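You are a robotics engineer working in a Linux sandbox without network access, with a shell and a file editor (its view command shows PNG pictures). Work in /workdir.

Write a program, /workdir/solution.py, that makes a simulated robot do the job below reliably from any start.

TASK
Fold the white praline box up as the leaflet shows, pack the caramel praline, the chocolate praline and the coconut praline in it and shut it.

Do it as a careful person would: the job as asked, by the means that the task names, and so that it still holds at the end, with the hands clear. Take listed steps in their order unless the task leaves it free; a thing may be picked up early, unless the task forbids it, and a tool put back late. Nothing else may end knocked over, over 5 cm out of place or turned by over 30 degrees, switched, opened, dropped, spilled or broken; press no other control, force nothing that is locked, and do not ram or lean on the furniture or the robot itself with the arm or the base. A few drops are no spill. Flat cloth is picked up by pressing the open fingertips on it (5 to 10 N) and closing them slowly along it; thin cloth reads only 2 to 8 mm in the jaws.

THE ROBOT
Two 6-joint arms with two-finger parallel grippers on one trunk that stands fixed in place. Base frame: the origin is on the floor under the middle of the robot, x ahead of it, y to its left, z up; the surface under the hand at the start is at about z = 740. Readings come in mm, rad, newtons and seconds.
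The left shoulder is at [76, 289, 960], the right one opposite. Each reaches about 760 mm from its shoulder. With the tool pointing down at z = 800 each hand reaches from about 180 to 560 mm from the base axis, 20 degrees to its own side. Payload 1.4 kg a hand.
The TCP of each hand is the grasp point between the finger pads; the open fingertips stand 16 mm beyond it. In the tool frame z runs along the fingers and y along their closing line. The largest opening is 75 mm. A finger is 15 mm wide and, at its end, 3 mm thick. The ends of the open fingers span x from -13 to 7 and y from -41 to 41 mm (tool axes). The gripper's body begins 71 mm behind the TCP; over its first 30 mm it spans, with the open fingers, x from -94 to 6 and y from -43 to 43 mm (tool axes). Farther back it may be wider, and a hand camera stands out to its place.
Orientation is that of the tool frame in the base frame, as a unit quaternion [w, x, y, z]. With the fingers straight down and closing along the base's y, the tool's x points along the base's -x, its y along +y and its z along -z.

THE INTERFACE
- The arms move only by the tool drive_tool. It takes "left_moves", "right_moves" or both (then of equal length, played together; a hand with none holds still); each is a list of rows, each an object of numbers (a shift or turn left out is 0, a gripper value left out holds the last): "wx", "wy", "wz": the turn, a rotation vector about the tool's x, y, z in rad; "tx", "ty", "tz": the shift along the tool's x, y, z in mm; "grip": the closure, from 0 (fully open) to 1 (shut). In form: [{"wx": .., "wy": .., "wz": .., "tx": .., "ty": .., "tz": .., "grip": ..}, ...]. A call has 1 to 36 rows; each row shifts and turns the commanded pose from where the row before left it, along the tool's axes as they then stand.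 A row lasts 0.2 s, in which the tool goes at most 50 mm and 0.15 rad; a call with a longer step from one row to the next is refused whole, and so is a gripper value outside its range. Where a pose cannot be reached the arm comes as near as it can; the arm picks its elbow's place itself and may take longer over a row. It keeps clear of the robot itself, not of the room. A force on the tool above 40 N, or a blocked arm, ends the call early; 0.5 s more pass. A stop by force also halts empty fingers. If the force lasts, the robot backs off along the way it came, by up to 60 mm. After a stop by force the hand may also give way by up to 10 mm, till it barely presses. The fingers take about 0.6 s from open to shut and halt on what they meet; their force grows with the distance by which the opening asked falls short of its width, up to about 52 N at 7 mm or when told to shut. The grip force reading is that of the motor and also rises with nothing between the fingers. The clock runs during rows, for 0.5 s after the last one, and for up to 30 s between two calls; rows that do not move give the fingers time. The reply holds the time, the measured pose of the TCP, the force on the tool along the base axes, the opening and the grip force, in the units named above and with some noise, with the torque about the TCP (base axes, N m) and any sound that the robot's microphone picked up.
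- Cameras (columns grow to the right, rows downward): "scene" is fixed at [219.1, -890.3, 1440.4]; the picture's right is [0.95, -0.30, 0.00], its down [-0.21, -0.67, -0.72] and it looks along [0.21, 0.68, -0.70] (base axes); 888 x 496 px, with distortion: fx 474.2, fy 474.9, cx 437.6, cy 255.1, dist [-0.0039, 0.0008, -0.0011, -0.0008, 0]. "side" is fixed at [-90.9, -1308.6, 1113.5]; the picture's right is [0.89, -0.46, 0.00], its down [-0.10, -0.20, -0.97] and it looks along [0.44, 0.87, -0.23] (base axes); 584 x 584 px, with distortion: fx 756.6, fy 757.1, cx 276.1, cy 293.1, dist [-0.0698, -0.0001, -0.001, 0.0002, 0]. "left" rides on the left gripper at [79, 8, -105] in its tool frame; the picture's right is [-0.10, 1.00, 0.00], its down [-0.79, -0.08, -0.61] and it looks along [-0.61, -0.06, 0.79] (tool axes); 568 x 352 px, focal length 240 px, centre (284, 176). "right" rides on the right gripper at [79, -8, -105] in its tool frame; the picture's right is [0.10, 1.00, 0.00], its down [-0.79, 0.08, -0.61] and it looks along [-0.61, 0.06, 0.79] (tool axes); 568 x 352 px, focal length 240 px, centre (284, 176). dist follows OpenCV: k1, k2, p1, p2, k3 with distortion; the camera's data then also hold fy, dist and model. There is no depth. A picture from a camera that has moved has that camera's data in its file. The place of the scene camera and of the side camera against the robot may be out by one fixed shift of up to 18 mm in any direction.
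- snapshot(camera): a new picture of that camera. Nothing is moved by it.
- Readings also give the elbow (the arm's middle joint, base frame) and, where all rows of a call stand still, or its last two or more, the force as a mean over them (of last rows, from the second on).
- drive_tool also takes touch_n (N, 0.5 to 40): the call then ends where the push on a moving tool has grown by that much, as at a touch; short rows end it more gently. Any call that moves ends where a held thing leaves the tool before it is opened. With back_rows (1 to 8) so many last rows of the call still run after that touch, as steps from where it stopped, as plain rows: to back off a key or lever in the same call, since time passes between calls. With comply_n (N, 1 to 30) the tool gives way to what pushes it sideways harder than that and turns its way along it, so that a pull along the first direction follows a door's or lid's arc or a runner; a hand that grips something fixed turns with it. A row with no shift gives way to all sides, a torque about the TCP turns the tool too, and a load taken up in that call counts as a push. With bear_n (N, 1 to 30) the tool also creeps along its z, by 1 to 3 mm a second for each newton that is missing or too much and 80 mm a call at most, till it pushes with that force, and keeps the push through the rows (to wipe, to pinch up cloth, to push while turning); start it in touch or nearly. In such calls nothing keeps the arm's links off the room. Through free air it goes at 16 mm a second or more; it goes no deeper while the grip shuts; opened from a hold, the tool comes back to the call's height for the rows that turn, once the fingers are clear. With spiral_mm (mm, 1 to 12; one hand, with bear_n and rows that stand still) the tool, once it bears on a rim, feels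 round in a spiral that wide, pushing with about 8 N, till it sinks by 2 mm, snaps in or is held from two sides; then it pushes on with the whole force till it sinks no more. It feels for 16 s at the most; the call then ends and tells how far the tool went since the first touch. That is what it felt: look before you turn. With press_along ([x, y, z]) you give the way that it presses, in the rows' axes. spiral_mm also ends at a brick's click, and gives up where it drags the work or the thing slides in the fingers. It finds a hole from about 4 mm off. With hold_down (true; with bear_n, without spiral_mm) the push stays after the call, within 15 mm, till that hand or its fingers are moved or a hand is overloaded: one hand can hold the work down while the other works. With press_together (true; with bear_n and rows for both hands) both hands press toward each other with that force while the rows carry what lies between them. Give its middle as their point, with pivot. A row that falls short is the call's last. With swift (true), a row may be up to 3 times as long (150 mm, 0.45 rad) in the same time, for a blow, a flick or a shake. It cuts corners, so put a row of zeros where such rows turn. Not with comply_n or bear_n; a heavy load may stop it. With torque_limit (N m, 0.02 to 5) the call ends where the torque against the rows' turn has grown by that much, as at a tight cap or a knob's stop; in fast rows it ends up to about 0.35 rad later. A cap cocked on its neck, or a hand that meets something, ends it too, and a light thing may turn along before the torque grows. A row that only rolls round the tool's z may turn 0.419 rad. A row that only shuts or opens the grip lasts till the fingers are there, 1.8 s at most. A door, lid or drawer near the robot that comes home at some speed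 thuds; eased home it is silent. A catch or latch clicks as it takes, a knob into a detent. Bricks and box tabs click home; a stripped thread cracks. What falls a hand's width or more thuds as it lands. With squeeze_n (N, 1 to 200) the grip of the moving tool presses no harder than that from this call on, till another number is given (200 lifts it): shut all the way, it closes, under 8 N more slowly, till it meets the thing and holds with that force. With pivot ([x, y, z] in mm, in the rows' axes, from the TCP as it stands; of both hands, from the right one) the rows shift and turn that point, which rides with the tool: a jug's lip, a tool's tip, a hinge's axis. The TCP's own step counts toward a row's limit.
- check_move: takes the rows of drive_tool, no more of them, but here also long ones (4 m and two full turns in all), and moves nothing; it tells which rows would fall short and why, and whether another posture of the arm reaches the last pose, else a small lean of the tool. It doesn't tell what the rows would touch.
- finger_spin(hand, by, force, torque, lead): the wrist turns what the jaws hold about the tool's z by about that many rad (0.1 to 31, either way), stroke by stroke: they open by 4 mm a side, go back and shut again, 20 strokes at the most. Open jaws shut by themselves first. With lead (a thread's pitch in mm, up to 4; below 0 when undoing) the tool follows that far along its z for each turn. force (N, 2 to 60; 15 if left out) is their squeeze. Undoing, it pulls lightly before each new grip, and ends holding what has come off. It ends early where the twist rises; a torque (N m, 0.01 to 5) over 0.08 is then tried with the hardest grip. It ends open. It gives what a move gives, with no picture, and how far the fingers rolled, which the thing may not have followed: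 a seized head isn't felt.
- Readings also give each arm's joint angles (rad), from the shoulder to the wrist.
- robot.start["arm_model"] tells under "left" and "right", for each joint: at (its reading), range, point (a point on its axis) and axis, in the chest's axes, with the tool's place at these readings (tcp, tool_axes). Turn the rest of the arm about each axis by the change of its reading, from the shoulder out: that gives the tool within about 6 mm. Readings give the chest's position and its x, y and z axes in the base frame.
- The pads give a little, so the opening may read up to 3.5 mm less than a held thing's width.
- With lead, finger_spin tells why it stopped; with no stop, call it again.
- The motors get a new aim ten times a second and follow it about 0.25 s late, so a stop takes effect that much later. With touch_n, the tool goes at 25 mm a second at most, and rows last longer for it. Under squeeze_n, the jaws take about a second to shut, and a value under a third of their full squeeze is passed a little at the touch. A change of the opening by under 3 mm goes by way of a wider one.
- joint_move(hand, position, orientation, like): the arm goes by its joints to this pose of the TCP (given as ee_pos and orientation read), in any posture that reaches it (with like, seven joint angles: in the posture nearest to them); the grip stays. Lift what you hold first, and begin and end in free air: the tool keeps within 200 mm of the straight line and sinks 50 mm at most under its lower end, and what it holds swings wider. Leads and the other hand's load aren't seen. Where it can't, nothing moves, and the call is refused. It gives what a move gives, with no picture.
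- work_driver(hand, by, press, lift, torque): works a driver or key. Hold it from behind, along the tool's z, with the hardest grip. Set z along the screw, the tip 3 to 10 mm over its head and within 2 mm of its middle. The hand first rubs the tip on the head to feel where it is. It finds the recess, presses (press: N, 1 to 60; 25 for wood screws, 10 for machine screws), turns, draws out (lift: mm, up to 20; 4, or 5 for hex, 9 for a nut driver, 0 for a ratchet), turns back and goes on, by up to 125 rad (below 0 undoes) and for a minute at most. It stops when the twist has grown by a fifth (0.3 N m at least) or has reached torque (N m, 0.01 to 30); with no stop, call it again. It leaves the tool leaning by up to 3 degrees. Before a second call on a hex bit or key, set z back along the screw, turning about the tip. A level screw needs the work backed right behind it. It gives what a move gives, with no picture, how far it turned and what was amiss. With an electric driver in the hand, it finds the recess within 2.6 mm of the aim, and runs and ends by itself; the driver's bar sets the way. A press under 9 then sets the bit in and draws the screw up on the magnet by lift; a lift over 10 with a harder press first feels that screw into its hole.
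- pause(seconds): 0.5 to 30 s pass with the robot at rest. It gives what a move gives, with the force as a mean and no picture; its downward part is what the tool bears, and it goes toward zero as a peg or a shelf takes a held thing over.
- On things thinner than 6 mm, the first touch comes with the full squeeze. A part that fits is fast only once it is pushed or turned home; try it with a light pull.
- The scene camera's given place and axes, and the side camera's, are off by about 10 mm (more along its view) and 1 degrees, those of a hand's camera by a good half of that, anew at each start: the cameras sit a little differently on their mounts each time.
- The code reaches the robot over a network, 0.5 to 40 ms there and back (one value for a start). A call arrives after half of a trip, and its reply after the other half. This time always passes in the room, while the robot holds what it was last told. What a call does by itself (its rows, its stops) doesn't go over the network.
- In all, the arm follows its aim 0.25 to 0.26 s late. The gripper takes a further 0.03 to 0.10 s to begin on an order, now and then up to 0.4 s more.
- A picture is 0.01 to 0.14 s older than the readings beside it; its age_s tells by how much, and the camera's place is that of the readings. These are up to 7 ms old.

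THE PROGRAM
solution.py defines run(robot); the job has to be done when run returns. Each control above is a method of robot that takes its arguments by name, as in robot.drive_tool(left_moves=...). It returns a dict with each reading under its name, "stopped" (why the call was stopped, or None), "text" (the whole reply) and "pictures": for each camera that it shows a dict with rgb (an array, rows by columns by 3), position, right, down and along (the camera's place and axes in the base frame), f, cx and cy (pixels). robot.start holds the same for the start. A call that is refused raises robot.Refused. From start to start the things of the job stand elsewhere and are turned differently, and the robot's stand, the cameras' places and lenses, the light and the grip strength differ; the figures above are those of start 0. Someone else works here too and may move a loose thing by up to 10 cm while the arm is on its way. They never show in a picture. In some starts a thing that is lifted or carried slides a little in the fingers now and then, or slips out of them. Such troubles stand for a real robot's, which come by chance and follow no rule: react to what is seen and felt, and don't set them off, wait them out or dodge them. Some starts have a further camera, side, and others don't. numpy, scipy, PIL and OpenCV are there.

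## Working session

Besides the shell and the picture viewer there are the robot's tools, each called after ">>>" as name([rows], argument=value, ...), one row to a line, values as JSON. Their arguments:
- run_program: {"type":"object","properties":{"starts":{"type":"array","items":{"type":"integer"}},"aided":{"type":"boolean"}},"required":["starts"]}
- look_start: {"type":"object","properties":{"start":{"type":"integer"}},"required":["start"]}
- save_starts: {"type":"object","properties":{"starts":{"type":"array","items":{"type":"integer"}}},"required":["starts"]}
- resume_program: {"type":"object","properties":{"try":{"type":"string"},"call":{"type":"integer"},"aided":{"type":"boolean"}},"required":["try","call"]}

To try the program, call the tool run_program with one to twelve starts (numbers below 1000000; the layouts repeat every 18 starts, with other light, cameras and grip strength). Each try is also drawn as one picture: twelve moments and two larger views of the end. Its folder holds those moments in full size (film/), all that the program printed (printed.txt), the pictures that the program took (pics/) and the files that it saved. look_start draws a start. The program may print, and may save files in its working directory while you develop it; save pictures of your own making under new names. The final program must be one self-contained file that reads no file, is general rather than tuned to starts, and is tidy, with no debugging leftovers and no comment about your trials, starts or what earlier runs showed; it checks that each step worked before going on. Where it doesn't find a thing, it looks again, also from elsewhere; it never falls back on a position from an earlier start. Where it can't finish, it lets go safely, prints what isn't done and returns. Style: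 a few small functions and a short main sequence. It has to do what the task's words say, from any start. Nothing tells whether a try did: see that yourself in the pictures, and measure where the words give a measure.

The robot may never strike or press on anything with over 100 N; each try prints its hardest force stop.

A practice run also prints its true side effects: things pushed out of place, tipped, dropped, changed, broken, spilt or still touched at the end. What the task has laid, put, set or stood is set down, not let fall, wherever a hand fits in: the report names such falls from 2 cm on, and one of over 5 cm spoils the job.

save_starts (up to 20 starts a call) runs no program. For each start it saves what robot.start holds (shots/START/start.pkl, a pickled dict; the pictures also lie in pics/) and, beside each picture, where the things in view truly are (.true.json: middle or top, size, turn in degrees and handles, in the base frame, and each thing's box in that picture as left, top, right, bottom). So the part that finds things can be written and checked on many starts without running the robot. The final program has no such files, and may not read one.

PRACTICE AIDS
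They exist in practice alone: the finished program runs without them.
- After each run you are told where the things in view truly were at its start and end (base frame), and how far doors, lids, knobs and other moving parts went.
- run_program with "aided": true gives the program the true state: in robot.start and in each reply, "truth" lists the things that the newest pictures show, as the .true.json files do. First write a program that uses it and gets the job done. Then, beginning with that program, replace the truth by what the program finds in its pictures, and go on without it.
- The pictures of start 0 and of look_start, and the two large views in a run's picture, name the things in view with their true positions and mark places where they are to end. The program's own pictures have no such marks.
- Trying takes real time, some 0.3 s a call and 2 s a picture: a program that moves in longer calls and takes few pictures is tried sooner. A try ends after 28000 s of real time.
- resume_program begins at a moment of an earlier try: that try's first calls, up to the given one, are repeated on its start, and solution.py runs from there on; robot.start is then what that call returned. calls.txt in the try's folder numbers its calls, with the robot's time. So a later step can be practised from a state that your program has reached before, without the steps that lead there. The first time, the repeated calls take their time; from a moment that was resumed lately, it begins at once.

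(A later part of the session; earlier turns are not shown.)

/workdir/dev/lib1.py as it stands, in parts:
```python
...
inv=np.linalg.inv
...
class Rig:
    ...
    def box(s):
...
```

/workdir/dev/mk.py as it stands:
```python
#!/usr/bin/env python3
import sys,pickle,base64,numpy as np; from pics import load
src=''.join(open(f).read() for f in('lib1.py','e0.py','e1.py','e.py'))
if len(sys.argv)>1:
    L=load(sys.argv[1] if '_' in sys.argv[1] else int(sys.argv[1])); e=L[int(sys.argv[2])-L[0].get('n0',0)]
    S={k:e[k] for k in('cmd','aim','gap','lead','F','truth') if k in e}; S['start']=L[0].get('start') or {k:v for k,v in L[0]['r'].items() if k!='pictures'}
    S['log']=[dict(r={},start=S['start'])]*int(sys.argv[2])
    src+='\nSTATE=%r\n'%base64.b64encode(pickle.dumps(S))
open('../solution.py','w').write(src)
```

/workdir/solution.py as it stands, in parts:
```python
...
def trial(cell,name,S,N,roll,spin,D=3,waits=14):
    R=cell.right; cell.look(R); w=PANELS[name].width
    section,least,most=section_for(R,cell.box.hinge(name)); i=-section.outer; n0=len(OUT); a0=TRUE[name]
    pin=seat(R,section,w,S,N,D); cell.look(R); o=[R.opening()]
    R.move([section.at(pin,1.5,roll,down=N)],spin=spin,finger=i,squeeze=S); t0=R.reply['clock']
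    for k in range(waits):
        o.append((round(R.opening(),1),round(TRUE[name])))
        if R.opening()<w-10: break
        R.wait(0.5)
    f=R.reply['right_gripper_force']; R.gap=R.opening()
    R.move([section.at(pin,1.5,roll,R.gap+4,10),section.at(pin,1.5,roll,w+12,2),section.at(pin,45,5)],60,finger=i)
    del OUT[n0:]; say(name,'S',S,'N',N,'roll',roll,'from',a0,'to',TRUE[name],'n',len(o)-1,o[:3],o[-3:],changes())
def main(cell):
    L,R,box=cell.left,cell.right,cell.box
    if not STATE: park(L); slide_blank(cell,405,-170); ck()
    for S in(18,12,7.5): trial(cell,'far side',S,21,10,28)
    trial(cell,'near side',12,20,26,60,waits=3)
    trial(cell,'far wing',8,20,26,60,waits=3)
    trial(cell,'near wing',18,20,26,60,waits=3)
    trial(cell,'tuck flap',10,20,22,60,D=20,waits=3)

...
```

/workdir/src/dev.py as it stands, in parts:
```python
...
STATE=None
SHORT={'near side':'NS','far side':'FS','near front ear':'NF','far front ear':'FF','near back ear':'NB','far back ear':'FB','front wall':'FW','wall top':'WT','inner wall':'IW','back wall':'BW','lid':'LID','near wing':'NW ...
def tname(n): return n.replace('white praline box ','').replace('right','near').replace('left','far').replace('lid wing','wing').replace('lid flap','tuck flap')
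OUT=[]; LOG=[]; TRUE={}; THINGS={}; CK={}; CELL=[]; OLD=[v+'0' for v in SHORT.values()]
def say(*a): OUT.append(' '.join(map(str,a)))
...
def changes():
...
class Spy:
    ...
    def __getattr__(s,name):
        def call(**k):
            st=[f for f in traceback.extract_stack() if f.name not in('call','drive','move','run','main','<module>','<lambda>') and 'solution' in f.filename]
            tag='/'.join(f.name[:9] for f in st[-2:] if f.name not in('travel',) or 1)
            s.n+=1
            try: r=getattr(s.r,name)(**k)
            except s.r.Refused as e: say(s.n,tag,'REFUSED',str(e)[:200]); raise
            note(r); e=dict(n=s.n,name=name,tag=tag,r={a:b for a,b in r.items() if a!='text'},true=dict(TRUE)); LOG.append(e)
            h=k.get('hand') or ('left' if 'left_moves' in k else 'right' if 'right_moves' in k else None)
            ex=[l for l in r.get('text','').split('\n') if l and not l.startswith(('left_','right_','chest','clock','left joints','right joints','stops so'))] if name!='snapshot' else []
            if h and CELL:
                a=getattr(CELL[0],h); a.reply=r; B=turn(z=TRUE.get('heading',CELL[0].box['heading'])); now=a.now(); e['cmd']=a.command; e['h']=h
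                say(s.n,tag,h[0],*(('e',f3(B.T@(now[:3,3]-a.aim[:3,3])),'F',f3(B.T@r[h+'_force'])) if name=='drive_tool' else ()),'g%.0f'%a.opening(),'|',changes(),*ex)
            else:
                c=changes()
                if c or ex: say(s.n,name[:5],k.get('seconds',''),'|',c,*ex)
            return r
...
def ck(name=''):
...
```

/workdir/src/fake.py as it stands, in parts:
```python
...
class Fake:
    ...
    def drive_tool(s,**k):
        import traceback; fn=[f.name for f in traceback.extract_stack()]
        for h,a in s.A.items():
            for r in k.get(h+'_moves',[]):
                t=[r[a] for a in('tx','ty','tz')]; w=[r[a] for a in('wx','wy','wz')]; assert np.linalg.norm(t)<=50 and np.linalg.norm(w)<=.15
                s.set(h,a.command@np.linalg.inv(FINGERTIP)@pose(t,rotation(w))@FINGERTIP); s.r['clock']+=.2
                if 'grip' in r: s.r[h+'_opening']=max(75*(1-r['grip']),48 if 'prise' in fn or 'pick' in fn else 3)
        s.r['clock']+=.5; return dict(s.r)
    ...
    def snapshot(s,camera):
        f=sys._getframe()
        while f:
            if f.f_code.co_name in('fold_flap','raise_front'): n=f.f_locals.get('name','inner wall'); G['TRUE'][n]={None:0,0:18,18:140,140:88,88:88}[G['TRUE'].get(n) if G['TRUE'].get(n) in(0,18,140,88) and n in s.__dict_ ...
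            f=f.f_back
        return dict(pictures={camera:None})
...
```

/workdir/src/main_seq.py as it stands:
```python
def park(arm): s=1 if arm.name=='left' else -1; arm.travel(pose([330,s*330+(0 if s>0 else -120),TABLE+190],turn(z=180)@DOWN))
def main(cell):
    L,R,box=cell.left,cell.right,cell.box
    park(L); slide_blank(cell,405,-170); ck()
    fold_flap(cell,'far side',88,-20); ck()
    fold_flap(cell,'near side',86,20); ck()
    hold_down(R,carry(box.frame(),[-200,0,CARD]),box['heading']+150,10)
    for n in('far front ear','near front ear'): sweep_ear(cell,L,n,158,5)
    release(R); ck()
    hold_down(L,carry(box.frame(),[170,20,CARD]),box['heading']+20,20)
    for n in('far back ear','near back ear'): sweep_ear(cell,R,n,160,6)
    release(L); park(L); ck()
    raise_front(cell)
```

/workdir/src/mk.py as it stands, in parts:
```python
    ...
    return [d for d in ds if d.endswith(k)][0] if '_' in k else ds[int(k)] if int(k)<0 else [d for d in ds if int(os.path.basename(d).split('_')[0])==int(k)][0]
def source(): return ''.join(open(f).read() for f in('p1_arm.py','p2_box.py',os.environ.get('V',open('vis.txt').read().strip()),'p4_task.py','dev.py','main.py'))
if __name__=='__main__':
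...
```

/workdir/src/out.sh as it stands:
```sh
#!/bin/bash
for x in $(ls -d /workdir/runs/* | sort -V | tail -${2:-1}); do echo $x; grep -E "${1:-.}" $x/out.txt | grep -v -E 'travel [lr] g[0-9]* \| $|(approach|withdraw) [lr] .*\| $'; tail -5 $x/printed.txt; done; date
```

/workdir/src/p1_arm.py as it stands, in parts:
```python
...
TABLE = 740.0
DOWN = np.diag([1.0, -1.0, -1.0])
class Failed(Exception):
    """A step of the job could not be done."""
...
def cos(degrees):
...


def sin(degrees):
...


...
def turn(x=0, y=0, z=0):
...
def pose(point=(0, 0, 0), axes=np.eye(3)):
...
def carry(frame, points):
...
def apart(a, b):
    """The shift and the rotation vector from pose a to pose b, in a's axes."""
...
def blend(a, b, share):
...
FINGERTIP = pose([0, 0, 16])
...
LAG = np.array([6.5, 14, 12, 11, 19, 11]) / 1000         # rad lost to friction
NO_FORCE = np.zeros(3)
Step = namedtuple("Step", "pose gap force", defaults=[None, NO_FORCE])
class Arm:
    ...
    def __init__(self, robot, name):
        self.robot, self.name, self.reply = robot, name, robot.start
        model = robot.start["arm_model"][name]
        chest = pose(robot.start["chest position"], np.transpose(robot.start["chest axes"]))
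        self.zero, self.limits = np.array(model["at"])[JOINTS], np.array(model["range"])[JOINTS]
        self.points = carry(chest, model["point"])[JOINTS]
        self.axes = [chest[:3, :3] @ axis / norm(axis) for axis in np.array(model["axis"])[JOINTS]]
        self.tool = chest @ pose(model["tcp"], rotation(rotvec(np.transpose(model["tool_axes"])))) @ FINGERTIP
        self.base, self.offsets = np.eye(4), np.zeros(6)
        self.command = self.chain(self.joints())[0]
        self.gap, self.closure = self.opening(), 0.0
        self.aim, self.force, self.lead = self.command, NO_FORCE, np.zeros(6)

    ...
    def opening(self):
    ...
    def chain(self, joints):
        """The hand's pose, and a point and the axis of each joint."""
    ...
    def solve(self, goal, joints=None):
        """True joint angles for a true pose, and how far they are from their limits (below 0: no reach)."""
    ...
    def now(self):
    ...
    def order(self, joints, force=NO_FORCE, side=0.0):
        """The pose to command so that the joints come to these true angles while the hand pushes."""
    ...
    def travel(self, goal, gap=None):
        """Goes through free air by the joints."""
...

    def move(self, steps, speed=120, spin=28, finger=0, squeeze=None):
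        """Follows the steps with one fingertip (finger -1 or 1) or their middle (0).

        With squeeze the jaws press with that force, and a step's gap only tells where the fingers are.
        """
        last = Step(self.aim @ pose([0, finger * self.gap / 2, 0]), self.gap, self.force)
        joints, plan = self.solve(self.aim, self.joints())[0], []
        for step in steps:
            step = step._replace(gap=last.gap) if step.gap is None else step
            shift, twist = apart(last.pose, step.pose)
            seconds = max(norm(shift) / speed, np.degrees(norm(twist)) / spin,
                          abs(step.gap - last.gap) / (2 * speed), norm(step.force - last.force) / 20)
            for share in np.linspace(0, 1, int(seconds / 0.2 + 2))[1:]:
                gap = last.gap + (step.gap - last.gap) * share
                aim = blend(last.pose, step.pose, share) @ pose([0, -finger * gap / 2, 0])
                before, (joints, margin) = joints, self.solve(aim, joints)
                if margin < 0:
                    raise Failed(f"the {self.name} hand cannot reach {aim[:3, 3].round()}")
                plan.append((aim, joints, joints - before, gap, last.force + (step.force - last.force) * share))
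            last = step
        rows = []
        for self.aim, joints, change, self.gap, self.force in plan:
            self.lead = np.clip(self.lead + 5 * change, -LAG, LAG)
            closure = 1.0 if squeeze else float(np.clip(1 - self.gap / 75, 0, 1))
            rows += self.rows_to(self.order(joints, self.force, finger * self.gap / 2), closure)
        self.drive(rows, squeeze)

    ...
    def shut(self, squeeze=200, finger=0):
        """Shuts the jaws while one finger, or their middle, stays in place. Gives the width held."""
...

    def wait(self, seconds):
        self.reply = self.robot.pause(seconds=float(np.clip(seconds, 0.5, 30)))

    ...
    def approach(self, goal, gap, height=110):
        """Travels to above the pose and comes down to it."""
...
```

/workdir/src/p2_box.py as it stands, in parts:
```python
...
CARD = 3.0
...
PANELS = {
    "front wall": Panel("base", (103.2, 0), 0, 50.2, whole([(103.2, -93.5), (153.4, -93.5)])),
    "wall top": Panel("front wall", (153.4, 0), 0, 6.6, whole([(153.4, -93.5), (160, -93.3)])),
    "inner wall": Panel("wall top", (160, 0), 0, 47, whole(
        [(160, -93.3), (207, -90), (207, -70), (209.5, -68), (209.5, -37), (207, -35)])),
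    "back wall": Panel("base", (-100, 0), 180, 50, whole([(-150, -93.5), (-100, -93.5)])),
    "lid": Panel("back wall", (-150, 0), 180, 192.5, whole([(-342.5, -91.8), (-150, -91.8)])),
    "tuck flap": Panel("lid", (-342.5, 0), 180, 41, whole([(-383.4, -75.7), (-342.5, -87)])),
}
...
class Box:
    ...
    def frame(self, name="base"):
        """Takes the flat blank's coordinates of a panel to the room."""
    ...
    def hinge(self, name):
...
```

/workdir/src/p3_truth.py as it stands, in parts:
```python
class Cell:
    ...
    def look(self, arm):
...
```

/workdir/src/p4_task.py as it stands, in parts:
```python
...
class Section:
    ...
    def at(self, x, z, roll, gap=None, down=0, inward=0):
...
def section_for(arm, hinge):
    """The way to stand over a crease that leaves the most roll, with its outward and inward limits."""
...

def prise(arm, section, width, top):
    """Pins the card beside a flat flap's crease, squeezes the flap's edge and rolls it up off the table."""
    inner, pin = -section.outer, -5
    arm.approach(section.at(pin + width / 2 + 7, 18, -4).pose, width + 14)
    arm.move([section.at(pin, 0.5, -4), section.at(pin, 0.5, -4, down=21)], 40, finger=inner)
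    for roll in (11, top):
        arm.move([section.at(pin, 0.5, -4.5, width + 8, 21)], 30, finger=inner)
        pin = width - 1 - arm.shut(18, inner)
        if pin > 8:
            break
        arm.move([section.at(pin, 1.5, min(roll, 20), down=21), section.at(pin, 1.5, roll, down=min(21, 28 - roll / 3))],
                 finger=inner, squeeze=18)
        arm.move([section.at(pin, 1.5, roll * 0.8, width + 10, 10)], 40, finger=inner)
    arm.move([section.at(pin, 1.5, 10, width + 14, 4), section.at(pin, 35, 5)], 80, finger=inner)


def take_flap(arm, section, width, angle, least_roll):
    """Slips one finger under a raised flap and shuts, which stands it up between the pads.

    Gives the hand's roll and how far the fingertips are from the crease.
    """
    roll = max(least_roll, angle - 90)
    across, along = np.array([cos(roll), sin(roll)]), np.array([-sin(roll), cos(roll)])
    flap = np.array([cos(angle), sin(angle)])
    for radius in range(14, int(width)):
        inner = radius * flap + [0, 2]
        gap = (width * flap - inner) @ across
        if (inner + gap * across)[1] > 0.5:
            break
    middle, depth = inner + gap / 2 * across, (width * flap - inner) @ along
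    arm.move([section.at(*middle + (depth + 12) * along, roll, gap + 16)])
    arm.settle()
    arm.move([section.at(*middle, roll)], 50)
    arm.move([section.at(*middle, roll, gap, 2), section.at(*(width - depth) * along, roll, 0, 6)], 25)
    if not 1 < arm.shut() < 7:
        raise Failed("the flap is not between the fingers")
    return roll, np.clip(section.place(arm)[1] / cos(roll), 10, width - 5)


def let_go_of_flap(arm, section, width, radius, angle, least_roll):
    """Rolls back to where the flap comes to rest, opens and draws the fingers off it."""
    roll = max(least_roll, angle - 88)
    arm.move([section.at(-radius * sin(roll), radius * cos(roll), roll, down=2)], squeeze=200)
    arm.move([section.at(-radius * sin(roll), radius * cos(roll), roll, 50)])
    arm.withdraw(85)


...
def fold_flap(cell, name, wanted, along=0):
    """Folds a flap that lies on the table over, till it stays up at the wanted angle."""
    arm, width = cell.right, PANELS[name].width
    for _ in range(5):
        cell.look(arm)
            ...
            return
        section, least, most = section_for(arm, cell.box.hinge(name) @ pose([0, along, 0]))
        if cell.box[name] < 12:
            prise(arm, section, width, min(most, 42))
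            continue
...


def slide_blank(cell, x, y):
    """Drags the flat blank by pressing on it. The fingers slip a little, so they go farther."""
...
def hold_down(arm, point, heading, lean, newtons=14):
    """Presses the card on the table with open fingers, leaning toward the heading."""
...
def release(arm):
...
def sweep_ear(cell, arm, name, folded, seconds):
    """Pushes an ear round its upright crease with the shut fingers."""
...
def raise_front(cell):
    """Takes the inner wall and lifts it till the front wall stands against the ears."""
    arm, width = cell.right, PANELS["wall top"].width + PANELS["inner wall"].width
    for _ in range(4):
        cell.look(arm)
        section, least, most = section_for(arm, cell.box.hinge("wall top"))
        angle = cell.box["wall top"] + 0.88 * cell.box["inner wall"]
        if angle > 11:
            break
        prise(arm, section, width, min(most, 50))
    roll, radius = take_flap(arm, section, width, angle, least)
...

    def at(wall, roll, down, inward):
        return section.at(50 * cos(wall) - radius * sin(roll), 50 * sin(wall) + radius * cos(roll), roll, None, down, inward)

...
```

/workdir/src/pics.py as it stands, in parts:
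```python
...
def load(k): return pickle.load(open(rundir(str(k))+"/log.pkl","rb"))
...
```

```bash
cd /workdir/src && cat > main.py <<'E'
def seat(arm,section,width,S,N,D):
    i=-section.outer; g=min(width+20,74)
    arm.approach(section.at(width+7-g/2,18,-3).pose,g,60)
    arm.move([section.at(width+7-g,0.5,-3),section.at(width+7-g,0.5,-3,down=10),section.at(-D,0.5,-4,width+D,10),section.at(-D,0.5,-4,down=N)],20,finger=i)
    return arm.opening(),arm.shut(S,i)
def trial(cell,name,S,N,D,spin,rolls,w=None):
    R=cell.right; cell.look(R); w=w or PANELS[name].width
    section,least,most=section_for(R,cell.box.hinge(name)); i=-section.outer; n0=len(OUT); a0=TRUE[name]
    o=[seat(R,section,w,S,N,D)]; cell.look(R); pin=w-1-R.gap
    for roll in rolls:
        R.move([section.at(pin,1.5,roll,down=min(N,28-roll/3))],spin=spin,finger=i,squeeze=S)
        o.append((roll,round(R.opening(),1),round(R.reply['right_gripper_force']),round(TRUE[name])))
        if R.opening()<w-10: break
    R.gap=R.opening()
    R.move([section.at(pin,1.5,roll,R.gap+4,10),section.at(pin,1.5,roll,w+12,2),section.at(pin,45,5)],60,finger=i)
    del OUT[n0:]; say(name,'S',S,'N',N,'from',a0,'to',TRUE[name],o,changes())
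def main(cell):
    r=(8,16,24,32,42)
    trial(cell,'far side',18,21,1,15,r)
    trial(cell,'near side',18,21,2,15,r)
    trial(cell,'far wing',18,21,2,15,r)
    trial(cell,'near wing',14,21,2,15,r)
    trial(cell,'tuck flap',14,21,2,15,(20,42))
    trial(cell,'wall top',18,21,2,15,r,53.6)
E
./mk.py 21 6 && python3 fake.py
```

```text
EXC Failed: the right hand cannot reach [425.  77. 758.] ['run:556', 'main:584', 'trial:575', 'move:186']
== ck 53 end t=66 cpu 1
```

>>> resume_program(try="021_start13", call=6, aided=true)

```text
start 13: the program ran to its end; ended at 132 s after 68 calls; force stops 0; side effects: none; picture: runs/024_start13/film.png
truly, at the start (base frame, mm): white praline box middle [404.0, -51.0, 741.0], turned 179.0 degrees; caramel praline middle [478.0, 294.0, 758.0], turned -86.0 degrees; white praline box inside top [404.0, -53.0, 743.0], turned 179.0 degrees; chocolate praline middle [398.0, 289.0, 758.0], turned -46.0 degrees; coconut praline middle [318.0, 283.0, 758.0], turned -6.0 degrees; white praline box right side middle [283.0, -50.0, 741.0], turned to 0.0 degrees (shut 90.0, open 0.0); praline board middle [398.0, 289.0, 745.0], turned 94.0 degrees; white praline box right front ear middle [284.0, 78.0, 741.0], turned to -0.0 degrees (shut 90.0, open 0.0); white praline box right back ear middle [281.0, -176.0, 741.0], turned to 0.0 degrees (shut 90.0, open 0.0); white praline box inner wall middle [406.0, 132.0, 741.0], turned to 0.0 degrees (shut 90.0, open 0.0); white praline box front wall middle [405.0, 76.0, 741.0], turned to -0.0 degrees (shut 90.0, open 0.0); white praline box wall top middle [406.0, 104.0, 741.0], turned to -0.0 degrees (shut 90.0, open 0.0); white praline box back wall middle [403.0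, -178.0, 741.0], turned to -0.0 degrees (shut 90.0, open 0.0); white praline box left side middle [526.0, -52.0, 741.0], turned to 0.0 degrees (shut 90.0, open 0.0); white praline box right lid wing middle [290.0, -301.0, 741.0], turned to 0.0 degrees (shut 90.0, open 0.0); white praline box left front ear middle [527.0, 75.0, 741.0], turned to -0.0 degrees (shut 90.0, open 0.0)
truly, at the end (base frame, mm): white praline box middle [412.0, -161.0, 742.0], turned 176.0 degrees; caramel praline middle [478.0, 294.0, 758.0], turned -86.0 degrees; white praline box inside top [411.0, -162.0, 743.0], turned 176.0 degrees; chocolate praline middle [398.0, 289.0, 758.0], turned -46.0 degrees; coconut praline middle [318.0, 283.0, 758.0], turned -6.0 degrees; white praline box inner wall middle [425.0, 21.0, 748.0], turned to 14.8 degrees (shut 90.0, open 0.0); white praline box wall top middle [423.0, -6.0, 742.0], turned to -0.4 degrees (shut 90.0, open 0.0); white praline box front wall middle [421.0, -34.0, 742.0], turned to -0.1 degrees (shut 90.0, open 0.0); white praline box right front ear middle [301.0, -24.0, 749.0], turned to -0.0 degrees (shut 90.0, open 0.0); white praline box left front ear middle [542.0, -43.0, 744.0], turned to -0.0 degrees (shut 90.0, open 0.0); praline board middle [398.0, 289.0, 745.0], turned 94.0 degrees; white praline box right side middle [291.0, -152.0, 749.0], turned to 17.7 degrees (shut 90.0, open 0.0); white praline box left side middle [533.0, -170.0, 744.0], turned to 6.2 degrees (shut 90.0, open 0.0); praline box leaflet middle [732.0, -55.0, 873.0], turned -75.0 degrees; white praline box back wall middle [402.0, -287.0, 742.0], turned to 0.0 degrees (shut 90.0, open 0.0); white praline box right back ear middle [282.0, -277.0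, 749.0], turned to 0.4 degrees (shut 90.0, open 0.0)
truly, parts that move: white praline box right side turns from 90 (shut) to 0 (open) degrees: 0 at the start, 0 to 45.8 on the way, 17.7 at the end; white praline box right front ear turns from 90 (shut) to 0 (open) degrees: -0 at the start, -0 to -0 on the way, -0 at the end; white praline box right back ear turns from 90 (shut) to 0 (open) degrees: 0 at the start, 0 to 0.4 on the way, 0.4 at the end; white praline box inner wall turns from 90 (shut) to 0 (open) degrees: 0 at the start, 0 to 40.5 on the way, 14.8 at the end; white praline box front wall turns from 90 (shut) to 0 (open) degrees: -0 at the start, -0.5 to 0.3 on the way, -0.1 at the end; white praline box wall top turns from 90 (shut) to 0 (open) degrees: -0 at the start, -0.4 to 6.9 on the way, -0.4 at the end; white praline box back wall turns from 90 (shut) to 0 (open) degrees: -0 at the start, -0.3 to 0.1 on the way, 0 at the end; white praline box left side turns from 90 (shut) to 0 (open) degrees: 0 at the start, 0 to 26.8 on the way, 6.2 at the end
```

```bash
cd /workdir/src && ./out.sh
```

```text
/workdir/runs/024_start13
far side S 18 N 21 from 0.3 to 5.9 [(50.2, 43.8), (8, 43.8, 16, 11), (16, 43.8, 16, 19), (24, 43.7, 16, 27), (32, 6.2, 0, 5)] 
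near side S 18 N 21 from 0.2 to 17.7 [(51.6, 46.4), (8, 46.5, 15, 12), (16, 46.5, 15, 20), (24, 46.5, 14, 28), (32, 46.5, 15, 36), (42, 46.5, 14, 46)] 
far wing S 18 N 21 from 0.2 to 20.0 [(43.6, 40.4), (8, 39.9, 16, 14), (16, 39.5, 14, 22), (24, 38.7, 16, 30), (32, 38.6, 14, 38), (42, 38.2, 16, 48)] 
near wing S 14 N 21 from 0.1 to 18.2 [(43.8, 40.8), (8, 40.1, 15, 12), (16, 39.9, 14, 20), (24, 39.3, 11, 28), (32, 38.5, 14, 37), (42, 38.4, 13, 46)] 
tuck flap S 14 N 21 from 0.2 to 18.7 [(43.4, 38.6), (20, 38.6, 13, 25), (42, 38.4, 12, 47)] 
wall top S 18 N 21 from -0.0 to -0.4 [(54.3, 47.6), (8, 46.9, 15, 1), (16, 46.8, 14, 5), (24, 45.5, 14, 5), (32, 44.6, 18, 5), (42, 44.7, 16, 7)] 
== ck 74 end t=132 cpu 1
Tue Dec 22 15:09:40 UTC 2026
```

```bash
cd /workdir/src && python3 - <<'E'
s=open('p4_task.py').read()
a=s.index('def prise('); b=s.index('def take_flap')
s=s[:a]+'''def prise(arm, section, width, top):
    """Pins the card at a flat flap's crease, squeezes the flap's edge and rolls it up off the table."""
    inner, wide = -section.outer, width + 20
    arm.approach(section.at(width / 2 - 3, 18, -3).pose, wide, 75)
    arm.move([section.at(-13, 0.5, -3), section.at(-13, 0.5, -3, down=10), section.at(-3, 0.5, -4, width + 3, 10),
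              section.at(-3, 0.5, -4, down=21)], 22, finger=inner)
    arm.shut(15, inner)
    for roll in (20, top):
        arm.move([section.at(1, 1.5, roll, down=min(21, 28 - roll / 3))], spin=15, finger=inner, squeeze=15)
        if arm.gap < width - 12:
            break
    arm.move([section.at(1, 1.5, roll, arm.gap + 4, 10), section.at(1, 1.5, roll - 8, width + 12, 2), section.at(1, 45, 5)],
             60, finger=inner)


'''+s[b:]
s=s.replace('''    arm, width = cell.right, PANELS["wall top"].width + PANELS["inner wall"].width''','''    arm, width = cell.right, PANELS["inner wall"].width''').replace('cell.box.hinge("wall top"))','cell.box.hinge("inner wall"))').replace('cell.box["wall top"] + 0.88 * cell.box["inner wall"]','cell.box["inner wall"]')
s=s.replace("section.at(50 * cos(wall) - radius * sin(roll), 50 * sin(wall)","section.at(54 * cos(wall) - radius * sin(roll), 54 * sin(wall)")
open('p4_task.py','w').write(s)
s=open('dev.py').read()
s+='''def park(arm): s=1 if arm.name=='left' else -1; arm.travel(pose([330,s*330+(0 if s>0 else -120),TABLE+190],turn(z=180)@DOWN))
'''
open('dev.py','w').write(s)
E
cat > main.py <<'E'
def main(cell):
    L,R,box=cell.left,cell.right,cell.box
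    fold_flap(cell,'far side',88,-20); ck()
    fold_flap(cell,'near side',86,20); ck()
    hold_down(R,carry(box.frame(),[-200,0,CARD]),box['heading']+150,10)
    for n in('far front ear','near front ear'): sweep_ear(cell,L,n,158,5)
    release(R); ck()
    hold_down(L,carry(box.frame(),[170,20,CARD]),box['heading']+20,20)
    for n in('far back ear','near back ear'): sweep_ear(cell,R,n,160,6)
    release(L); park(L); ck()
    raise_front(cell)
E
./mk.py 21 6 && python3 fake.py
```

```text
== ck 26  t=29 cpu 1
== ck 46  t=70 cpu 1
== ck 67  t=108 cpu 1
== ck 89  t=151 cpu 2
== ck 109 end t=184 cpu 2
```

>>> resume_program(try="021_start13", call=6, aided=true)

```text
start 13: the program ran to its end; ended at 33 s after 13 calls; force stops 0; side effects: treat box left side is still touched; picture: runs/025_start13/film.png
truly, at the start (base frame, mm): white praline box middle [404.0, -51.0, 741.0], turned 179.0 degrees; caramel praline middle [478.0, 294.0, 758.0], turned -86.0 degrees; white praline box inside top [404.0, -53.0, 743.0], turned 179.0 degrees; chocolate praline middle [398.0, 289.0, 758.0], turned -46.0 degrees; coconut praline middle [318.0, 283.0, 758.0], turned -6.0 degrees; white praline box right side middle [283.0, -50.0, 741.0], turned to 0.0 degrees (shut 90.0, open 0.0); praline board middle [398.0, 289.0, 745.0], turned 94.0 degrees; white praline box right front ear middle [284.0, 78.0, 741.0], turned to -0.0 degrees (shut 90.0, open 0.0); white praline box right back ear middle [281.0, -176.0, 741.0], turned to 0.0 degrees (shut 90.0, open 0.0); white praline box inner wall middle [406.0, 132.0, 741.0], turned to 0.0 degrees (shut 90.0, open 0.0); white praline box front wall middle [405.0, 76.0, 741.0], turned to -0.0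 degrees (shut 90.0, open 0.0); white praline box wall top middle [406.0, 104.0, 741.0], turned to -0.0 degrees (shut 90.0, open 0.0); white praline box back wall middle [403.0, -178.0, 741.0], turned to -0.0 degrees (shut 90.0, open 0.0); white praline box left side middle [526.0, -52.0, 741.0], turned to 0.0 degrees (shut 90.0, open 0.0); white praline box right lid wing middle [290.0, -301.0, 741.0], turned to 0.0 degrees (shut 90.0, open 0.0); white praline box left front ear middle [527.0, 75.0, 741.0], turned to -0.0 degrees (shut 90.0, open 0.0)
truly, at the end (base frame, mm): white praline box middle [401.0, -155.0, 741.0], turned 175.0 degrees; caramel praline middle [478.0, 294.0, 758.0], turned -86.0 degrees; white praline box inside top [401.0, -156.0, 743.0], turned 175.0 degrees; chocolate praline middle [398.0, 289.0, 758.0], turned -46.0 degrees; coconut praline middle [318.0, 283.0, 758.0], turned -6.0 degrees; white praline box left side middle [511.0, -163.0, 763.0], turned to 57.2 degrees (shut 90.0, open 0.0); white praline box left back ear middle [500.0, -289.0, 763.0], turned to 0.3 degrees (shut 90.0, open 0.0); white praline box left front ear middle [521.0, -36.0, 763.0], turned to 0.0 degrees (shut 90.0, open 0.0); white praline box back wall middle [391.0, -281.0, 741.0], turned to 0.0 degrees (shut 90.0, open 0.0); white praline box front wall middle [411.0, -28.0, 742.0], turned to 0.2 degrees (shut 90.0, open 0.0); praline board middle [398.0, 289.0, 745.0], turned 94.0 degrees; white praline box wall top middle [413.0, 0.0, 742.0], turned to -0.0 degrees (shut 90.0, open 0.0); white praline box left lid wing middle [492.0, -414.0, 742.0], turned to 0.2 degrees (shut 90.0, open 0.0); white praline box inner wall middle [415.0, 28.0, 742.0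], turned to -0.0 degrees (shut 90.0, open 0.0); praline box leaflet middle [732.0, -55.0, 873.0], turned -75.0 degrees; white praline box right side middle [280.0, -145.0, 742.0], turned to 0.2 degrees (shut 90.0, open 0.0)
truly, parts that move: white praline box right side turns from 90 (shut) to 0 (open) degrees: 0 at the start, 0 to 0.2 on the way, 0.2 at the end; white praline box right front ear turns from 90 (shut) to 0 (open) degrees: -0 at the start, -0 to -0 on the way, -0 at the end; white praline box right back ear turns from 90 (shut) to 0 (open) degrees: 0 at the start, 0 to 0.2 on the way, 0.2 at the end; white praline box inner wall turns from 90 (shut) to 0 (open) degrees: 0 at the start, 0 to 0 on the way, -0 at the end; white praline box front wall turns from 90 (shut) to 0 (open) degrees: -0 at the start, -0 to 0.2 on the way, 0.2 at the end; white praline box wall top turns from 90 (shut) to 0 (open) degrees: -0 at the start, -0 to -0 on the way, -0 at the end; white praline box back wall turns from 90 (shut) to 0 (open) degrees: -0 at the start, -0 to 0.2 on the way, 0 at the end; white praline box left side turns from 90 (shut) to 0 (open) degrees: 0 at the start, 0 to 57.2 on the way, 57.2 at the end
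```

```bash
cd /workdir/src && ./out.sh
```

```text
/workdir/runs/025_start13
10 fold_flap/prise r e -3,-2,-3 F -1,3,21 g52 | 410,-157
11 prise/shut r e -2,-4,-3 F -1,2,21 g46 | 412,-157
12 fold_flap/prise r e -2,4,-4 F 0,-4,20 g47 | FS24
13 fold_flap/prise r e -1,2,-2 F -1,0,17 g46 | FS46
14 fold_flap/prise r e 1,1,1 F -3,8,0 g62 | 412,-156 FS18
16 fold_flap/take_flap r e 0,0,2 F -3,17,1 g49 | 
17 fold_flap/take_flap r e 0,2,-3 F -2,11,2 g49 | 
18 fold_flap/take_flap r e -2,-4,-6 F -1,-6,4 g7 | 401,-156 h85 FS57
19 take_flap/shut r e -2,-4,-6 F 0,-5,4 g7 | 
EXC <run_path>.Failed: the flap is not between the fingers ['run:555', 'main:563', 'fold_flap:423', 'take_flap:395']
== ck 19 end t=33 cpu 1
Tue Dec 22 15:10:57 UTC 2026
```

```bash
cd /workdir/src && python3 - <<'E'
from pics import *
from scipy.spatial.transform import Rotation as Ro
for e in load(-1)[-5:]:
    r=e['r']
    if 'right_orientation' not in r: continue
    R=Ro.from_quat(np.roll(r['right_orientation'],-1)).as_matrix()
    print(e['n'],r['clock'],np.round(r['right_ee_pos']+16*R[:,2],1),np.degrees(np.arcsin(R[0,2])).round(1),r['right_opening'],r['right_gripper_force'],r['right_moment'],e['true']['far side'],e['true']['x'])
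E
ls ../runs/025_start13/film | head -30
```

```text
16 28.7 [ 539.6 -185.8  774.6] -9.0 48.6 0.0 [-0.1, -0.09, 0.02] 18.0 411.8953652893838
17 29.8 [ 533.9 -186.3  745. ] -9.2 48.6 0.2 [0.09, 0.03, 0.03] 18.0 411.8953652893838
18 32.4 [ 515.  -186.3  772.2] -8.1 7.4 29.0 [0.06, 0.26, 0.15] 57.2 400.8692663858785
19 33.1 [ 515.1 -186.2  772.3] -8.1 7.4 28.8 [0.13, 0.2, 0.11] 57.2 400.8692663858785
00_9s.png
01_9s.png
02_14s.png
03_14s.png
04_20s.png
05_20s.png
06_27s.png
07_27s.png
08_32s.png
09_32s.png
10_33s.png
11_33s.png
```

```bash
cd /workdir/src && python3 - <<'E'
from pics import *
L=load(18)
for e in L:
    r=e['r'] if isinstance(e,dict) else [x for x in e if isinstance(x,dict) and 'right_opening' in x]
    if isinstance(r,list): r=r[0] if r else {}
    if r.get('right_opening',99)<10: print(r['right_opening'],r['right_gripper_force'],end=' | ')
E
python3 - <<'E'
s=open('/workdir/src/p4_task.py').read()
s=s.replace("def prise(arm, section, width, top):","def prise(arm, section, width, angle, top):")
s=s.replace("    inner, wide = -section.outer, width + 20\n","    inner, width = -section.outer, width * cos(angle + 4)\n")
s=s.replace(".pose, wide, 75)",".pose, width + 20, 75)").replace("section.at(width / 2 - 3, 18, -3)","section.at(width / 2 - 3, 18 + angle, -3)")
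s=s.replace("roll - 8, width + 12, 2)","roll - 8, width + 14, 2)")
s=s.replace("""        if cell.box[name] < 12:
            prise(arm, section, width, min(most, 42))""","""        if cell.box[name] < 27:
            prise(arm, section, width, cell.box[name], min(most, 46))""")
s=s.replace("""        if angle > 11:
            break
        prise(arm, section, width, min(most, 50))""","""        if angle > 27:
            break
        prise(arm, section, width, angle, min(most, 50))""")
s=s.replace("if not 1 < arm.shut() < 7:","if not 1 < arm.shut() < 12:")
open('/workdir/src/p4_task.py','w').write(s)
E
./mk.py 21 6
```

```text
2.6 58.4 | 2.0 57.8 | 1.8 58.2 | 3.6 57.5 | 2.1 57.9 | 2.2 58.0 | 2.2 58.2 | 3.0 58.1 | 2.1 58.4 | 1.8 58.1 | 1.8 58.2 | 2.9 58.1 | 2.3 57.6 | 
```

>>> resume_program(try="021_start13", call=6, aided=true)

```text
start 13: the program ran to its end; ended at 26 s after 7 calls; force stops 0; side effects: none; picture: runs/026_start13/film.png
truly, at the start (base frame, mm): white praline box middle [404.0, -51.0, 741.0], turned 179.0 degrees; caramel praline middle [478.0, 294.0, 758.0], turned -86.0 degrees; white praline box inside top [404.0, -53.0, 743.0], turned 179.0 degrees; chocolate praline middle [398.0, 289.0, 758.0], turned -46.0 degrees; coconut praline middle [318.0, 283.0, 758.0], turned -6.0 degrees; white praline box right side middle [283.0, -50.0, 741.0], turned to 0.0 degrees (shut 90.0, open 0.0); praline board middle [398.0, 289.0, 745.0], turned 94.0 degrees; white praline box right front ear middle [284.0, 78.0, 741.0], turned to -0.0 degrees (shut 90.0, open 0.0); white praline box right back ear middle [281.0, -176.0, 741.0], turned to 0.0 degrees (shut 90.0, open 0.0); white praline box inner wall middle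 [406.0, 132.0, 741.0], turned to 0.0 degrees (shut 90.0, open 0.0); white praline box front wall middle [405.0, 76.0, 741.0], turned to -0.0 degrees (shut 90.0, open 0.0); white praline box wall top middle [406.0, 104.0, 741.0], turned to -0.0 degrees (shut 90.0, open 0.0); white praline box back wall middle [403.0, -178.0, 741.0], turned to -0.0 degrees (shut 90.0, open 0.0); white praline box left side middle [526.0, -52.0, 741.0], turned to 0.0 degrees (shut 90.0, open 0.0); white praline box right lid wing middle [290.0, -301.0, 741.0], turned to 0.0 degrees (shut 90.0, open 0.0); white praline box left front ear middle [527.0, 75.0, 741.0], turned to -0.0 degrees (shut 90.0, open 0.0)
truly, at the end (base frame, mm): white praline box middle [413.0, -156.0, 741.0], turned 176.0 degrees; caramel praline middle [478.0, 294.0, 758.0], turned -86.0 degrees; white praline box inside top [413.0, -158.0, 743.0], turned 176.0 degrees; chocolate praline middle [398.0, 289.0, 758.0], turned -46.0 degrees; coconut praline middle [318.0, 283.0, 758.0], turned -6.0 degrees; white praline box left side middle [534.0, -165.0, 747.0], turned to 12.9 degrees (shut 90.0, open 0.0); white praline box left back ear middle [525.0, -290.0, 747.0], turned to 0.3 degrees (shut 90.0, open 0.0); white praline box back wall middle [404.0, -283.0, 742.0], turned to 0.0 degrees (shut 90.0, open 0.0); white praline box left front ear middle [543.0, -37.0, 747.0], turned to 0.0 degrees (shut 90.0, open 0.0); white praline box front wall middle [422.0, -30.0, 742.0], turned to 0.1 degrees (shut 90.0, open 0.0); white praline box wall top middle [424.0, -1.0, 742.0], turned to -0.0 degrees (shut 90.0, open 0.0); praline board middle [398.0, 289.0, 745.0], turned 94.0 degrees; white praline box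 right side middle [292.0, -148.0, 742.0], turned to 0.2 degrees (shut 90.0, open 0.0); white praline box inner wall middle [426.0, 27.0, 742.0], turned to -0.0 degrees (shut 90.0, open 0.0); white praline box left lid wing middle [507.0, -415.0, 742.0], turned to 0.2 degrees (shut 90.0, open 0.0); white praline box right back ear middle [283.0, -274.0, 742.0], turned to 0.2 degrees (shut 90.0, open 0.0)
truly, parts that move: white praline box right side turns from 90 (shut) to 0 (open) degrees: 0 at the start, 0 to 0.2 on the way, 0.2 at the end; white praline box right front ear turns from 90 (shut) to 0 (open) degrees: -0 at the start, -0 to -0 on the way, -0 at the end; white praline box right back ear turns from 90 (shut) to 0 (open) degrees: 0 at the start, 0 to 0.2 on the way, 0.2 at the end; white praline box inner wall turns from 90 (shut) to 0 (open) degrees: 0 at the start, 0 to 0 on the way, -0 at the end; white praline box front wall turns from 90 (shut) to 0 (open) degrees: -0 at the start, -0 to 0.1 on the way, 0.1 at the end; white praline box wall top turns from 90 (shut) to 0 (open) degrees: -0 at the start, -0 to -0 on the way, -0 at the end; white praline box back wall turns from 90 (shut) to 0 (open) degrees: -0 at the start, -0 to 0.2 on the way, 0 at the end; white praline box left side turns from 90 (shut) to 0 (open) degrees: 0 at the start, 0 to 23.6 on the way, 12.9 at the end
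```

```bash
cd /workdir/src && ./out.sh
```

```text
/workdir/runs/026_start13
10 fold_flap/prise r e -3,-2,-2 F -1,1,22 g52 | 411,-157
11 prise/shut r e -1,-4,-3 F -1,1,21 g46 | 412,-157
12 fold_flap/prise r e -2,3,-4 F -1,-5,20 g46 | FS24
13 fold_flap/prise r e -1,-1,-1 F 1,0,0 g18 | 413,-157 FS13 stopped in row 9 (right hand): the arm was blocked (hand on something outside); the commanded pose is now the measured one
EXC <run_path>.Failed: the right arm was stopped: stopped in row 9 (right hand): the arm was blocked (hand on something outside); the commanded pose is now the measured one ['run:555', 'main:563', 'fold_flap:421', 'prise:369', 'move:194', 'drive:211']
== ck 13 end t=26 cpu 1
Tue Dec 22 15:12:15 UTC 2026
```

```bash
cd /workdir/src && python3 - <<'E'
s=open('p1_arm.py').read()
a=s.index('    def move('); b=s.index('    def wait(')
s=s[:a]+'''    def move(self, steps, speed=120, spin=28, finger=0):
        """Follows the steps with one fingertip (finger -1 or 1) or their middle (0). A step with a gap ends a hold."""
        last = Step(self.aim @ pose([0, finger * self.gap / 2, 0]), self.gap, self.force)
        joints, plan = self.solve(self.aim, self.joints())[0], []
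        for step in steps:
            jaws_move = step.gap is not None
            step = step if jaws_move else step._replace(gap=last.gap)
            shift, twist = apart(last.pose, step.pose)
            seconds = max(norm(shift) / speed, np.degrees(norm(twist)) / spin,
                          abs(step.gap - last.gap) / (2 * speed), norm(step.force - last.force) / 20)
            for share in np.linspace(0, 1, int(seconds / 0.2 + 2))[1:]:
                gap = last.gap + (step.gap - last.gap) * share
                aim = blend(last.pose, step.pose, share) @ pose([0, -finger * gap / 2, 0])
                before, (joints, margin) = joints, self.solve(aim, joints)
                if margin < 0:
                    raise Failed(f"the {self.name} hand cannot reach {aim[:3, 3].round()}")
                plan.append((aim, joints, joints - before, gap, last.force + (step.force - last.force) * share, jaws_move))
            last = step
        rows = []
        for self.aim, joints, change, self.gap, self.force, jaws_move in plan:
            self.lead = np.clip(self.lead + 5 * change, -LAG, LAG)
            rows += self.rows_to(self.order(joints, self.force, finger * self.gap / 2))
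            if jaws_move and abs(self.gap - self.asked) > 3.1:
                self.asked, self.squeeze = np.clip(self.gap, 0, 75), None
                rows[-1]["grip"] = float(1 - self.asked / 75)
        self.drive(rows)

    def rows_to(self, command):
        start, end, self.command = self.command @ inv(FINGERTIP), command @ inv(FINGERTIP), command
        shift, twist = apart(start, end)
        way = [blend(start, end, share) for share in np.linspace(0, 1, int(max(norm(shift) / 48, norm(twist) / 0.14)) + 2)]
        return [dict(zip(("tx", "ty", "tz", "wx", "wy", "wz"), np.ravel(apart(a, b)).tolist())) for a, b in zip(way, way[1:])]

    def drive(self, rows):
        for first in range(0, len(rows), 36):
            self.reply = self.robot.drive_tool(**{self.name + "_moves": rows[first:first + 36]}, squeeze_n=self.squeeze or 200)
            if self.reply["stopped"] or "out of reach" in self.reply["text"]:
                self.command, self.aim, self.gap = self.chain(self.joints())[0], self.now(), self.opening()
                self.force, self.lead = NO_FORCE, np.zeros(6)
                raise Failed(f"the {self.name} arm was stopped: {self.reply['stopped'] or 'out of reach'}")
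        if self.squeeze:
            self.gap = self.opening()

    def shut(self, squeeze=200, finger=0, least=0):
        """Squeezes the jaws, to the least gap at most, and gives the width that they hold."""
        before, self.squeeze, self.asked = self.gap, squeeze, least
        self.drive([{"grip": float(1 - least / 75)}])
        self.aim = self.aim @ pose([0, finger * (before - self.gap) / 2, 0])
        return self.gap

'''+s[b:]
s=s.replace("self.gap, self.closure = self.opening(), 0.0","self.gap, self.asked, self.squeeze = self.opening(), self.opening(), None")
open('p1_arm.py','w').write(s)
s=open('p4_task.py').read()
s=s.replace('''    arm.shut(15, inner)
    for roll in (20, top):
        arm.move([section.at(1, 1.5, roll, down=min(21, 28 - roll / 3))], spin=15, finger=inner, squeeze=15)
        if arm.gap < width - 12:
            break
    arm.move([section.at(1, 1.5, roll, arm.gap + 4, 10), section.at(1, 1.5, roll - 8, width + 14, 2), section.at(1, 45, 5)],''','''    arm.shut(17, inner, width - 10)
    arm.move([section.at(1, 1.5, roll, down=min(21, 28 - roll / 3)) for roll in (20, top)], spin=15, finger=inner)
    arm.move([section.at(1, 1.5, top - 6, arm.gap + 4, 10), section.at(1, 1.5, top - 20, width + 14, 2), section.at(1, 50, 5)],''').replace(", squeeze=200)",")")
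open('p4_task.py','w').write(s)
s=open('main.py').read()
s=s.replace("    fold_flap(cell,'far side'","    if not STATE: park(L); slide_blank(cell,405,-170); ck()\n    fold_flap(cell,'far side'")
open('main.py','w').write(s)
s=open('dev.py').read()
s=s.replace("'g%.0f'%a.opening(),","'g%.0f'%a.opening()+('/%.0f'%r[h+'_gripper_force'] if a.squeeze else ''),")
open('dev.py','w').write(s)
E
./mk.py && python3 fake.py
```

```text
== ck 2  t=2 cpu 1
EXC KeyError: 'tx' ['run:549', 'main:558', 'fold_flap:415', 'prise:364', 'shut:215', 'drive:204', 'call:525', 'drive_tool:23']
== ck 7 end t=9 cpu 1
```

>>> run_program(starts=[13], aided=true)

```text
start 13: the program ran to its end; ended at 25 s after 12 calls; force stops 0; side effects: none; picture: runs/027_start13/film.png
truly, at the start (base frame, mm): white praline box middle [404.0, -51.0, 741.0], turned 179.0 degrees; caramel praline middle [478.0, 294.0, 758.0], turned -86.0 degrees; white praline box inside top [404.0, -53.0, 743.0], turned 179.0 degrees; chocolate praline middle [398.0, 289.0, 758.0], turned -46.0 degrees; coconut praline middle [318.0, 283.0, 758.0], turned -6.0 degrees; white praline box right side middle [283.0, -50.0, 741.0], turned to 0.0 degrees (shut 90.0, open 0.0); praline board middle [398.0, 289.0, 745.0], turned 94.0 degrees; white praline box right front ear middle [284.0, 78.0, 741.0], turned to -0.0 degrees (shut 90.0, open 0.0); white praline box right back ear middle [281.0, -176.0, 741.0], turned to 0.0 degrees (shut 90.0, open 0.0); white praline box inner wall middle [406.0, 132.0, 741.0], turned to 0.0 degrees (shut 90.0, open 0.0); white praline box front wall middle [405.0, 76.0, 741.0], turned to -0.0 degrees (shut 90.0, open 0.0); white praline box wall top middle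 [406.0, 104.0, 741.0], turned to -0.0 degrees (shut 90.0, open 0.0); white praline box back wall middle [403.0, -178.0, 741.0], turned to -0.0 degrees (shut 90.0, open 0.0); white praline box left side middle [526.0, -52.0, 741.0], turned to 0.0 degrees (shut 90.0, open 0.0); white praline box right lid wing middle [290.0, -301.0, 741.0], turned to 0.0 degrees (shut 90.0, open 0.0); white praline box left front ear middle [527.0, 75.0, 741.0], turned to -0.0 degrees (shut 90.0, open 0.0)
truly, at the end (base frame, mm): white praline box middle [413.0, -161.0, 741.0], turned 176.0 degrees; caramel praline middle [478.0, 294.0, 758.0], turned -86.0 degrees; white praline box inside top [413.0, -163.0, 743.0], turned 176.0 degrees; chocolate praline middle [398.0, 289.0, 758.0], turned -46.0 degrees; coconut praline middle [318.0, 283.0, 758.0], turned -6.0 degrees; white praline box left side middle [534.0, -170.0, 744.0], turned to 5.6 degrees (shut 90.0, open 0.0); white praline box left back ear middle [525.0, -296.0, 744.0], turned to 0.2 degrees (shut 90.0, open 0.0); white praline box back wall middle [404.0, -288.0, 742.0], turned to 0.0 degrees (shut 90.0, open 0.0); white praline box left front ear middle [543.0, -42.0, 744.0], turned to -0.0 degrees (shut 90.0, open 0.0); white praline box front wall middle [422.0, -35.0, 742.0], turned to 0.0 degrees (shut 90.0, open 0.0); white praline box wall top middle [424.0, -7.0, 742.0], turned to -0.0 degrees (shut 90.0, open 0.0); praline board middle [398.0, 289.0, 745.0], turned 94.0 degrees; white praline box right side middle [292.0, -153.0, 742.0], turned to 0.2 degrees (shut 90.0, open 0.0); white praline box inner wall middle [425.0, 21.0, 742.0], turned to 0.0 degrees (shut 90.0, open 0.0); white praline box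 left lid wing middle [507.0, -420.0, 742.0], turned to 0.1 degrees (shut 90.0, open 0.0); praline box leaflet middle [732.0, -55.0, 873.0], turned -75.0 degrees
truly, parts that move: white praline box right side turns from 90 (shut) to 0 (open) degrees: 0 at the start, 0 to 0.2 on the way, 0.2 at the end; white praline box right front ear turns from 90 (shut) to 0 (open) degrees: -0 at the start, -0 to -0 on the way, -0 at the end; white praline box right back ear turns from 90 (shut) to 0 (open) degrees: 0 at the start, 0 to 0.2 on the way, 0.2 at the end; white praline box inner wall turns from 90 (shut) to 0 (open) degrees: 0 at the start, 0 to 0 on the way, 0 at the end; white praline box front wall turns from 90 (shut) to 0 (open) degrees: -0 at the start, -0 to 0.1 on the way, 0 at the end; white praline box wall top turns from 90 (shut) to 0 (open) degrees: -0 at the start, -0 to -0 on the way, -0 at the end; white praline box back wall turns from 90 (shut) to 0 (open) degrees: -0 at the start, -0 to 0.1 on the way, 0 at the end; white praline box left side turns from 90 (shut) to 0 (open) degrees: 0 at the start, 0 to 5.6 on the way, 5.6 at the end
```

```bash
cd /workdir/src && ./out.sh
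```

```text
/workdir/runs/027_start13
3 approach/travel r g75 | FB0 LID0 FG0
5 slide_bla r e -3,1,-1 F 0,2,-4 g70 | 410,-162 h86
== ck 6  t=9 cpu 1
10 fold_flap/prise r e -2,-1,-2 F 0,4,21 g52 | 411,-162
11 prise/shut r e -1,-4,-2 F -1,5,21 g45/10 | 412,-162
12 fold_flap/prise r e 2,-6,6 F 1,-1,-1 g40/0 | 413,-162 FS6 stopped in row 18 (right hand): the arm was blocked (hand on something outside); the commanded pose is now the measured one
EXC <run_path>.Failed: the right arm was stopped: stopped in row 18 (right hand): the arm was blocked (hand on something outside); the commanded pose is now the measured one ['run:549', 'main:558', 'fold_flap:415', 'prise:365', 'move:194', 'drive:208']
== ck 12 end t=25 cpu 1
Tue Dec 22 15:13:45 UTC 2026
```

```bash
cd /workdir/src && python3 - <<'E'
s=open('p4_task.py').read()
s=s.replace('''    arm.shut(17, inner, width - 10)
    arm.move([section.at(1, 1.5, roll, down=min(21, 28 - roll / 3)) for roll in (20, top)], spin=15, finger=inner)''','''    arm.shut(17, inner, width - 18)
    arm.move([section.at(1, 1.5, roll, None, min(21, 26 - roll / 4), -min(roll / 8, 4.5)) for roll in (20, top)], spin=15, finger=inner)''').replace("section.at(-3, 0.5, -4, width + 3, 10)","section.at(-4, 0.5, -4, width + 4, 10)").replace("section.at(-3, 0.5, -4, down=21)","section.at(-4, 0.5, -4, down=21)").replace("min(most, 46)","min(most, 42)").replace("min(most, 50)","min(most, 46)")
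open('p4_task.py','w').write(s)
s=open('p1_arm.py').read()
s=s.replace("if jaws_move and abs(self.gap - self.asked) > 3.1:","if jaws_move and abs(self.gap - self.asked) > 3.1:")
s=s.replace("last.force + (step.force - last.force) * share, jaws_move))","last.force + (step.force - last.force) * share,\n                             jaws_move and not 0 < (1 - share) * abs(step.gap - last.gap) <= 3.1))")
open('p1_arm.py','w').write(s)
s=open('fake.py').read()
s=s.replace("t=[r[a] for","t=[r.get(a,0) for").replace("w=[r[a] for","w=[r.get(a,0) for").replace("{None:0,0:18,18:140,","{None:0,0:18,18:32,32:140,").replace("in(0,18,140,88)","in(0,18,32,140,88)")
open('fake.py','w').write(s)
E
./mk.py 27 6 && python3 fake.py
```

```text
== ck 32  t=43 cpu 1
== ck 58  t=97 cpu 2
== ck 79  t=136 cpu 2
== ck 101  t=178 cpu 2
== ck 127 end t=225 cpu 3
```

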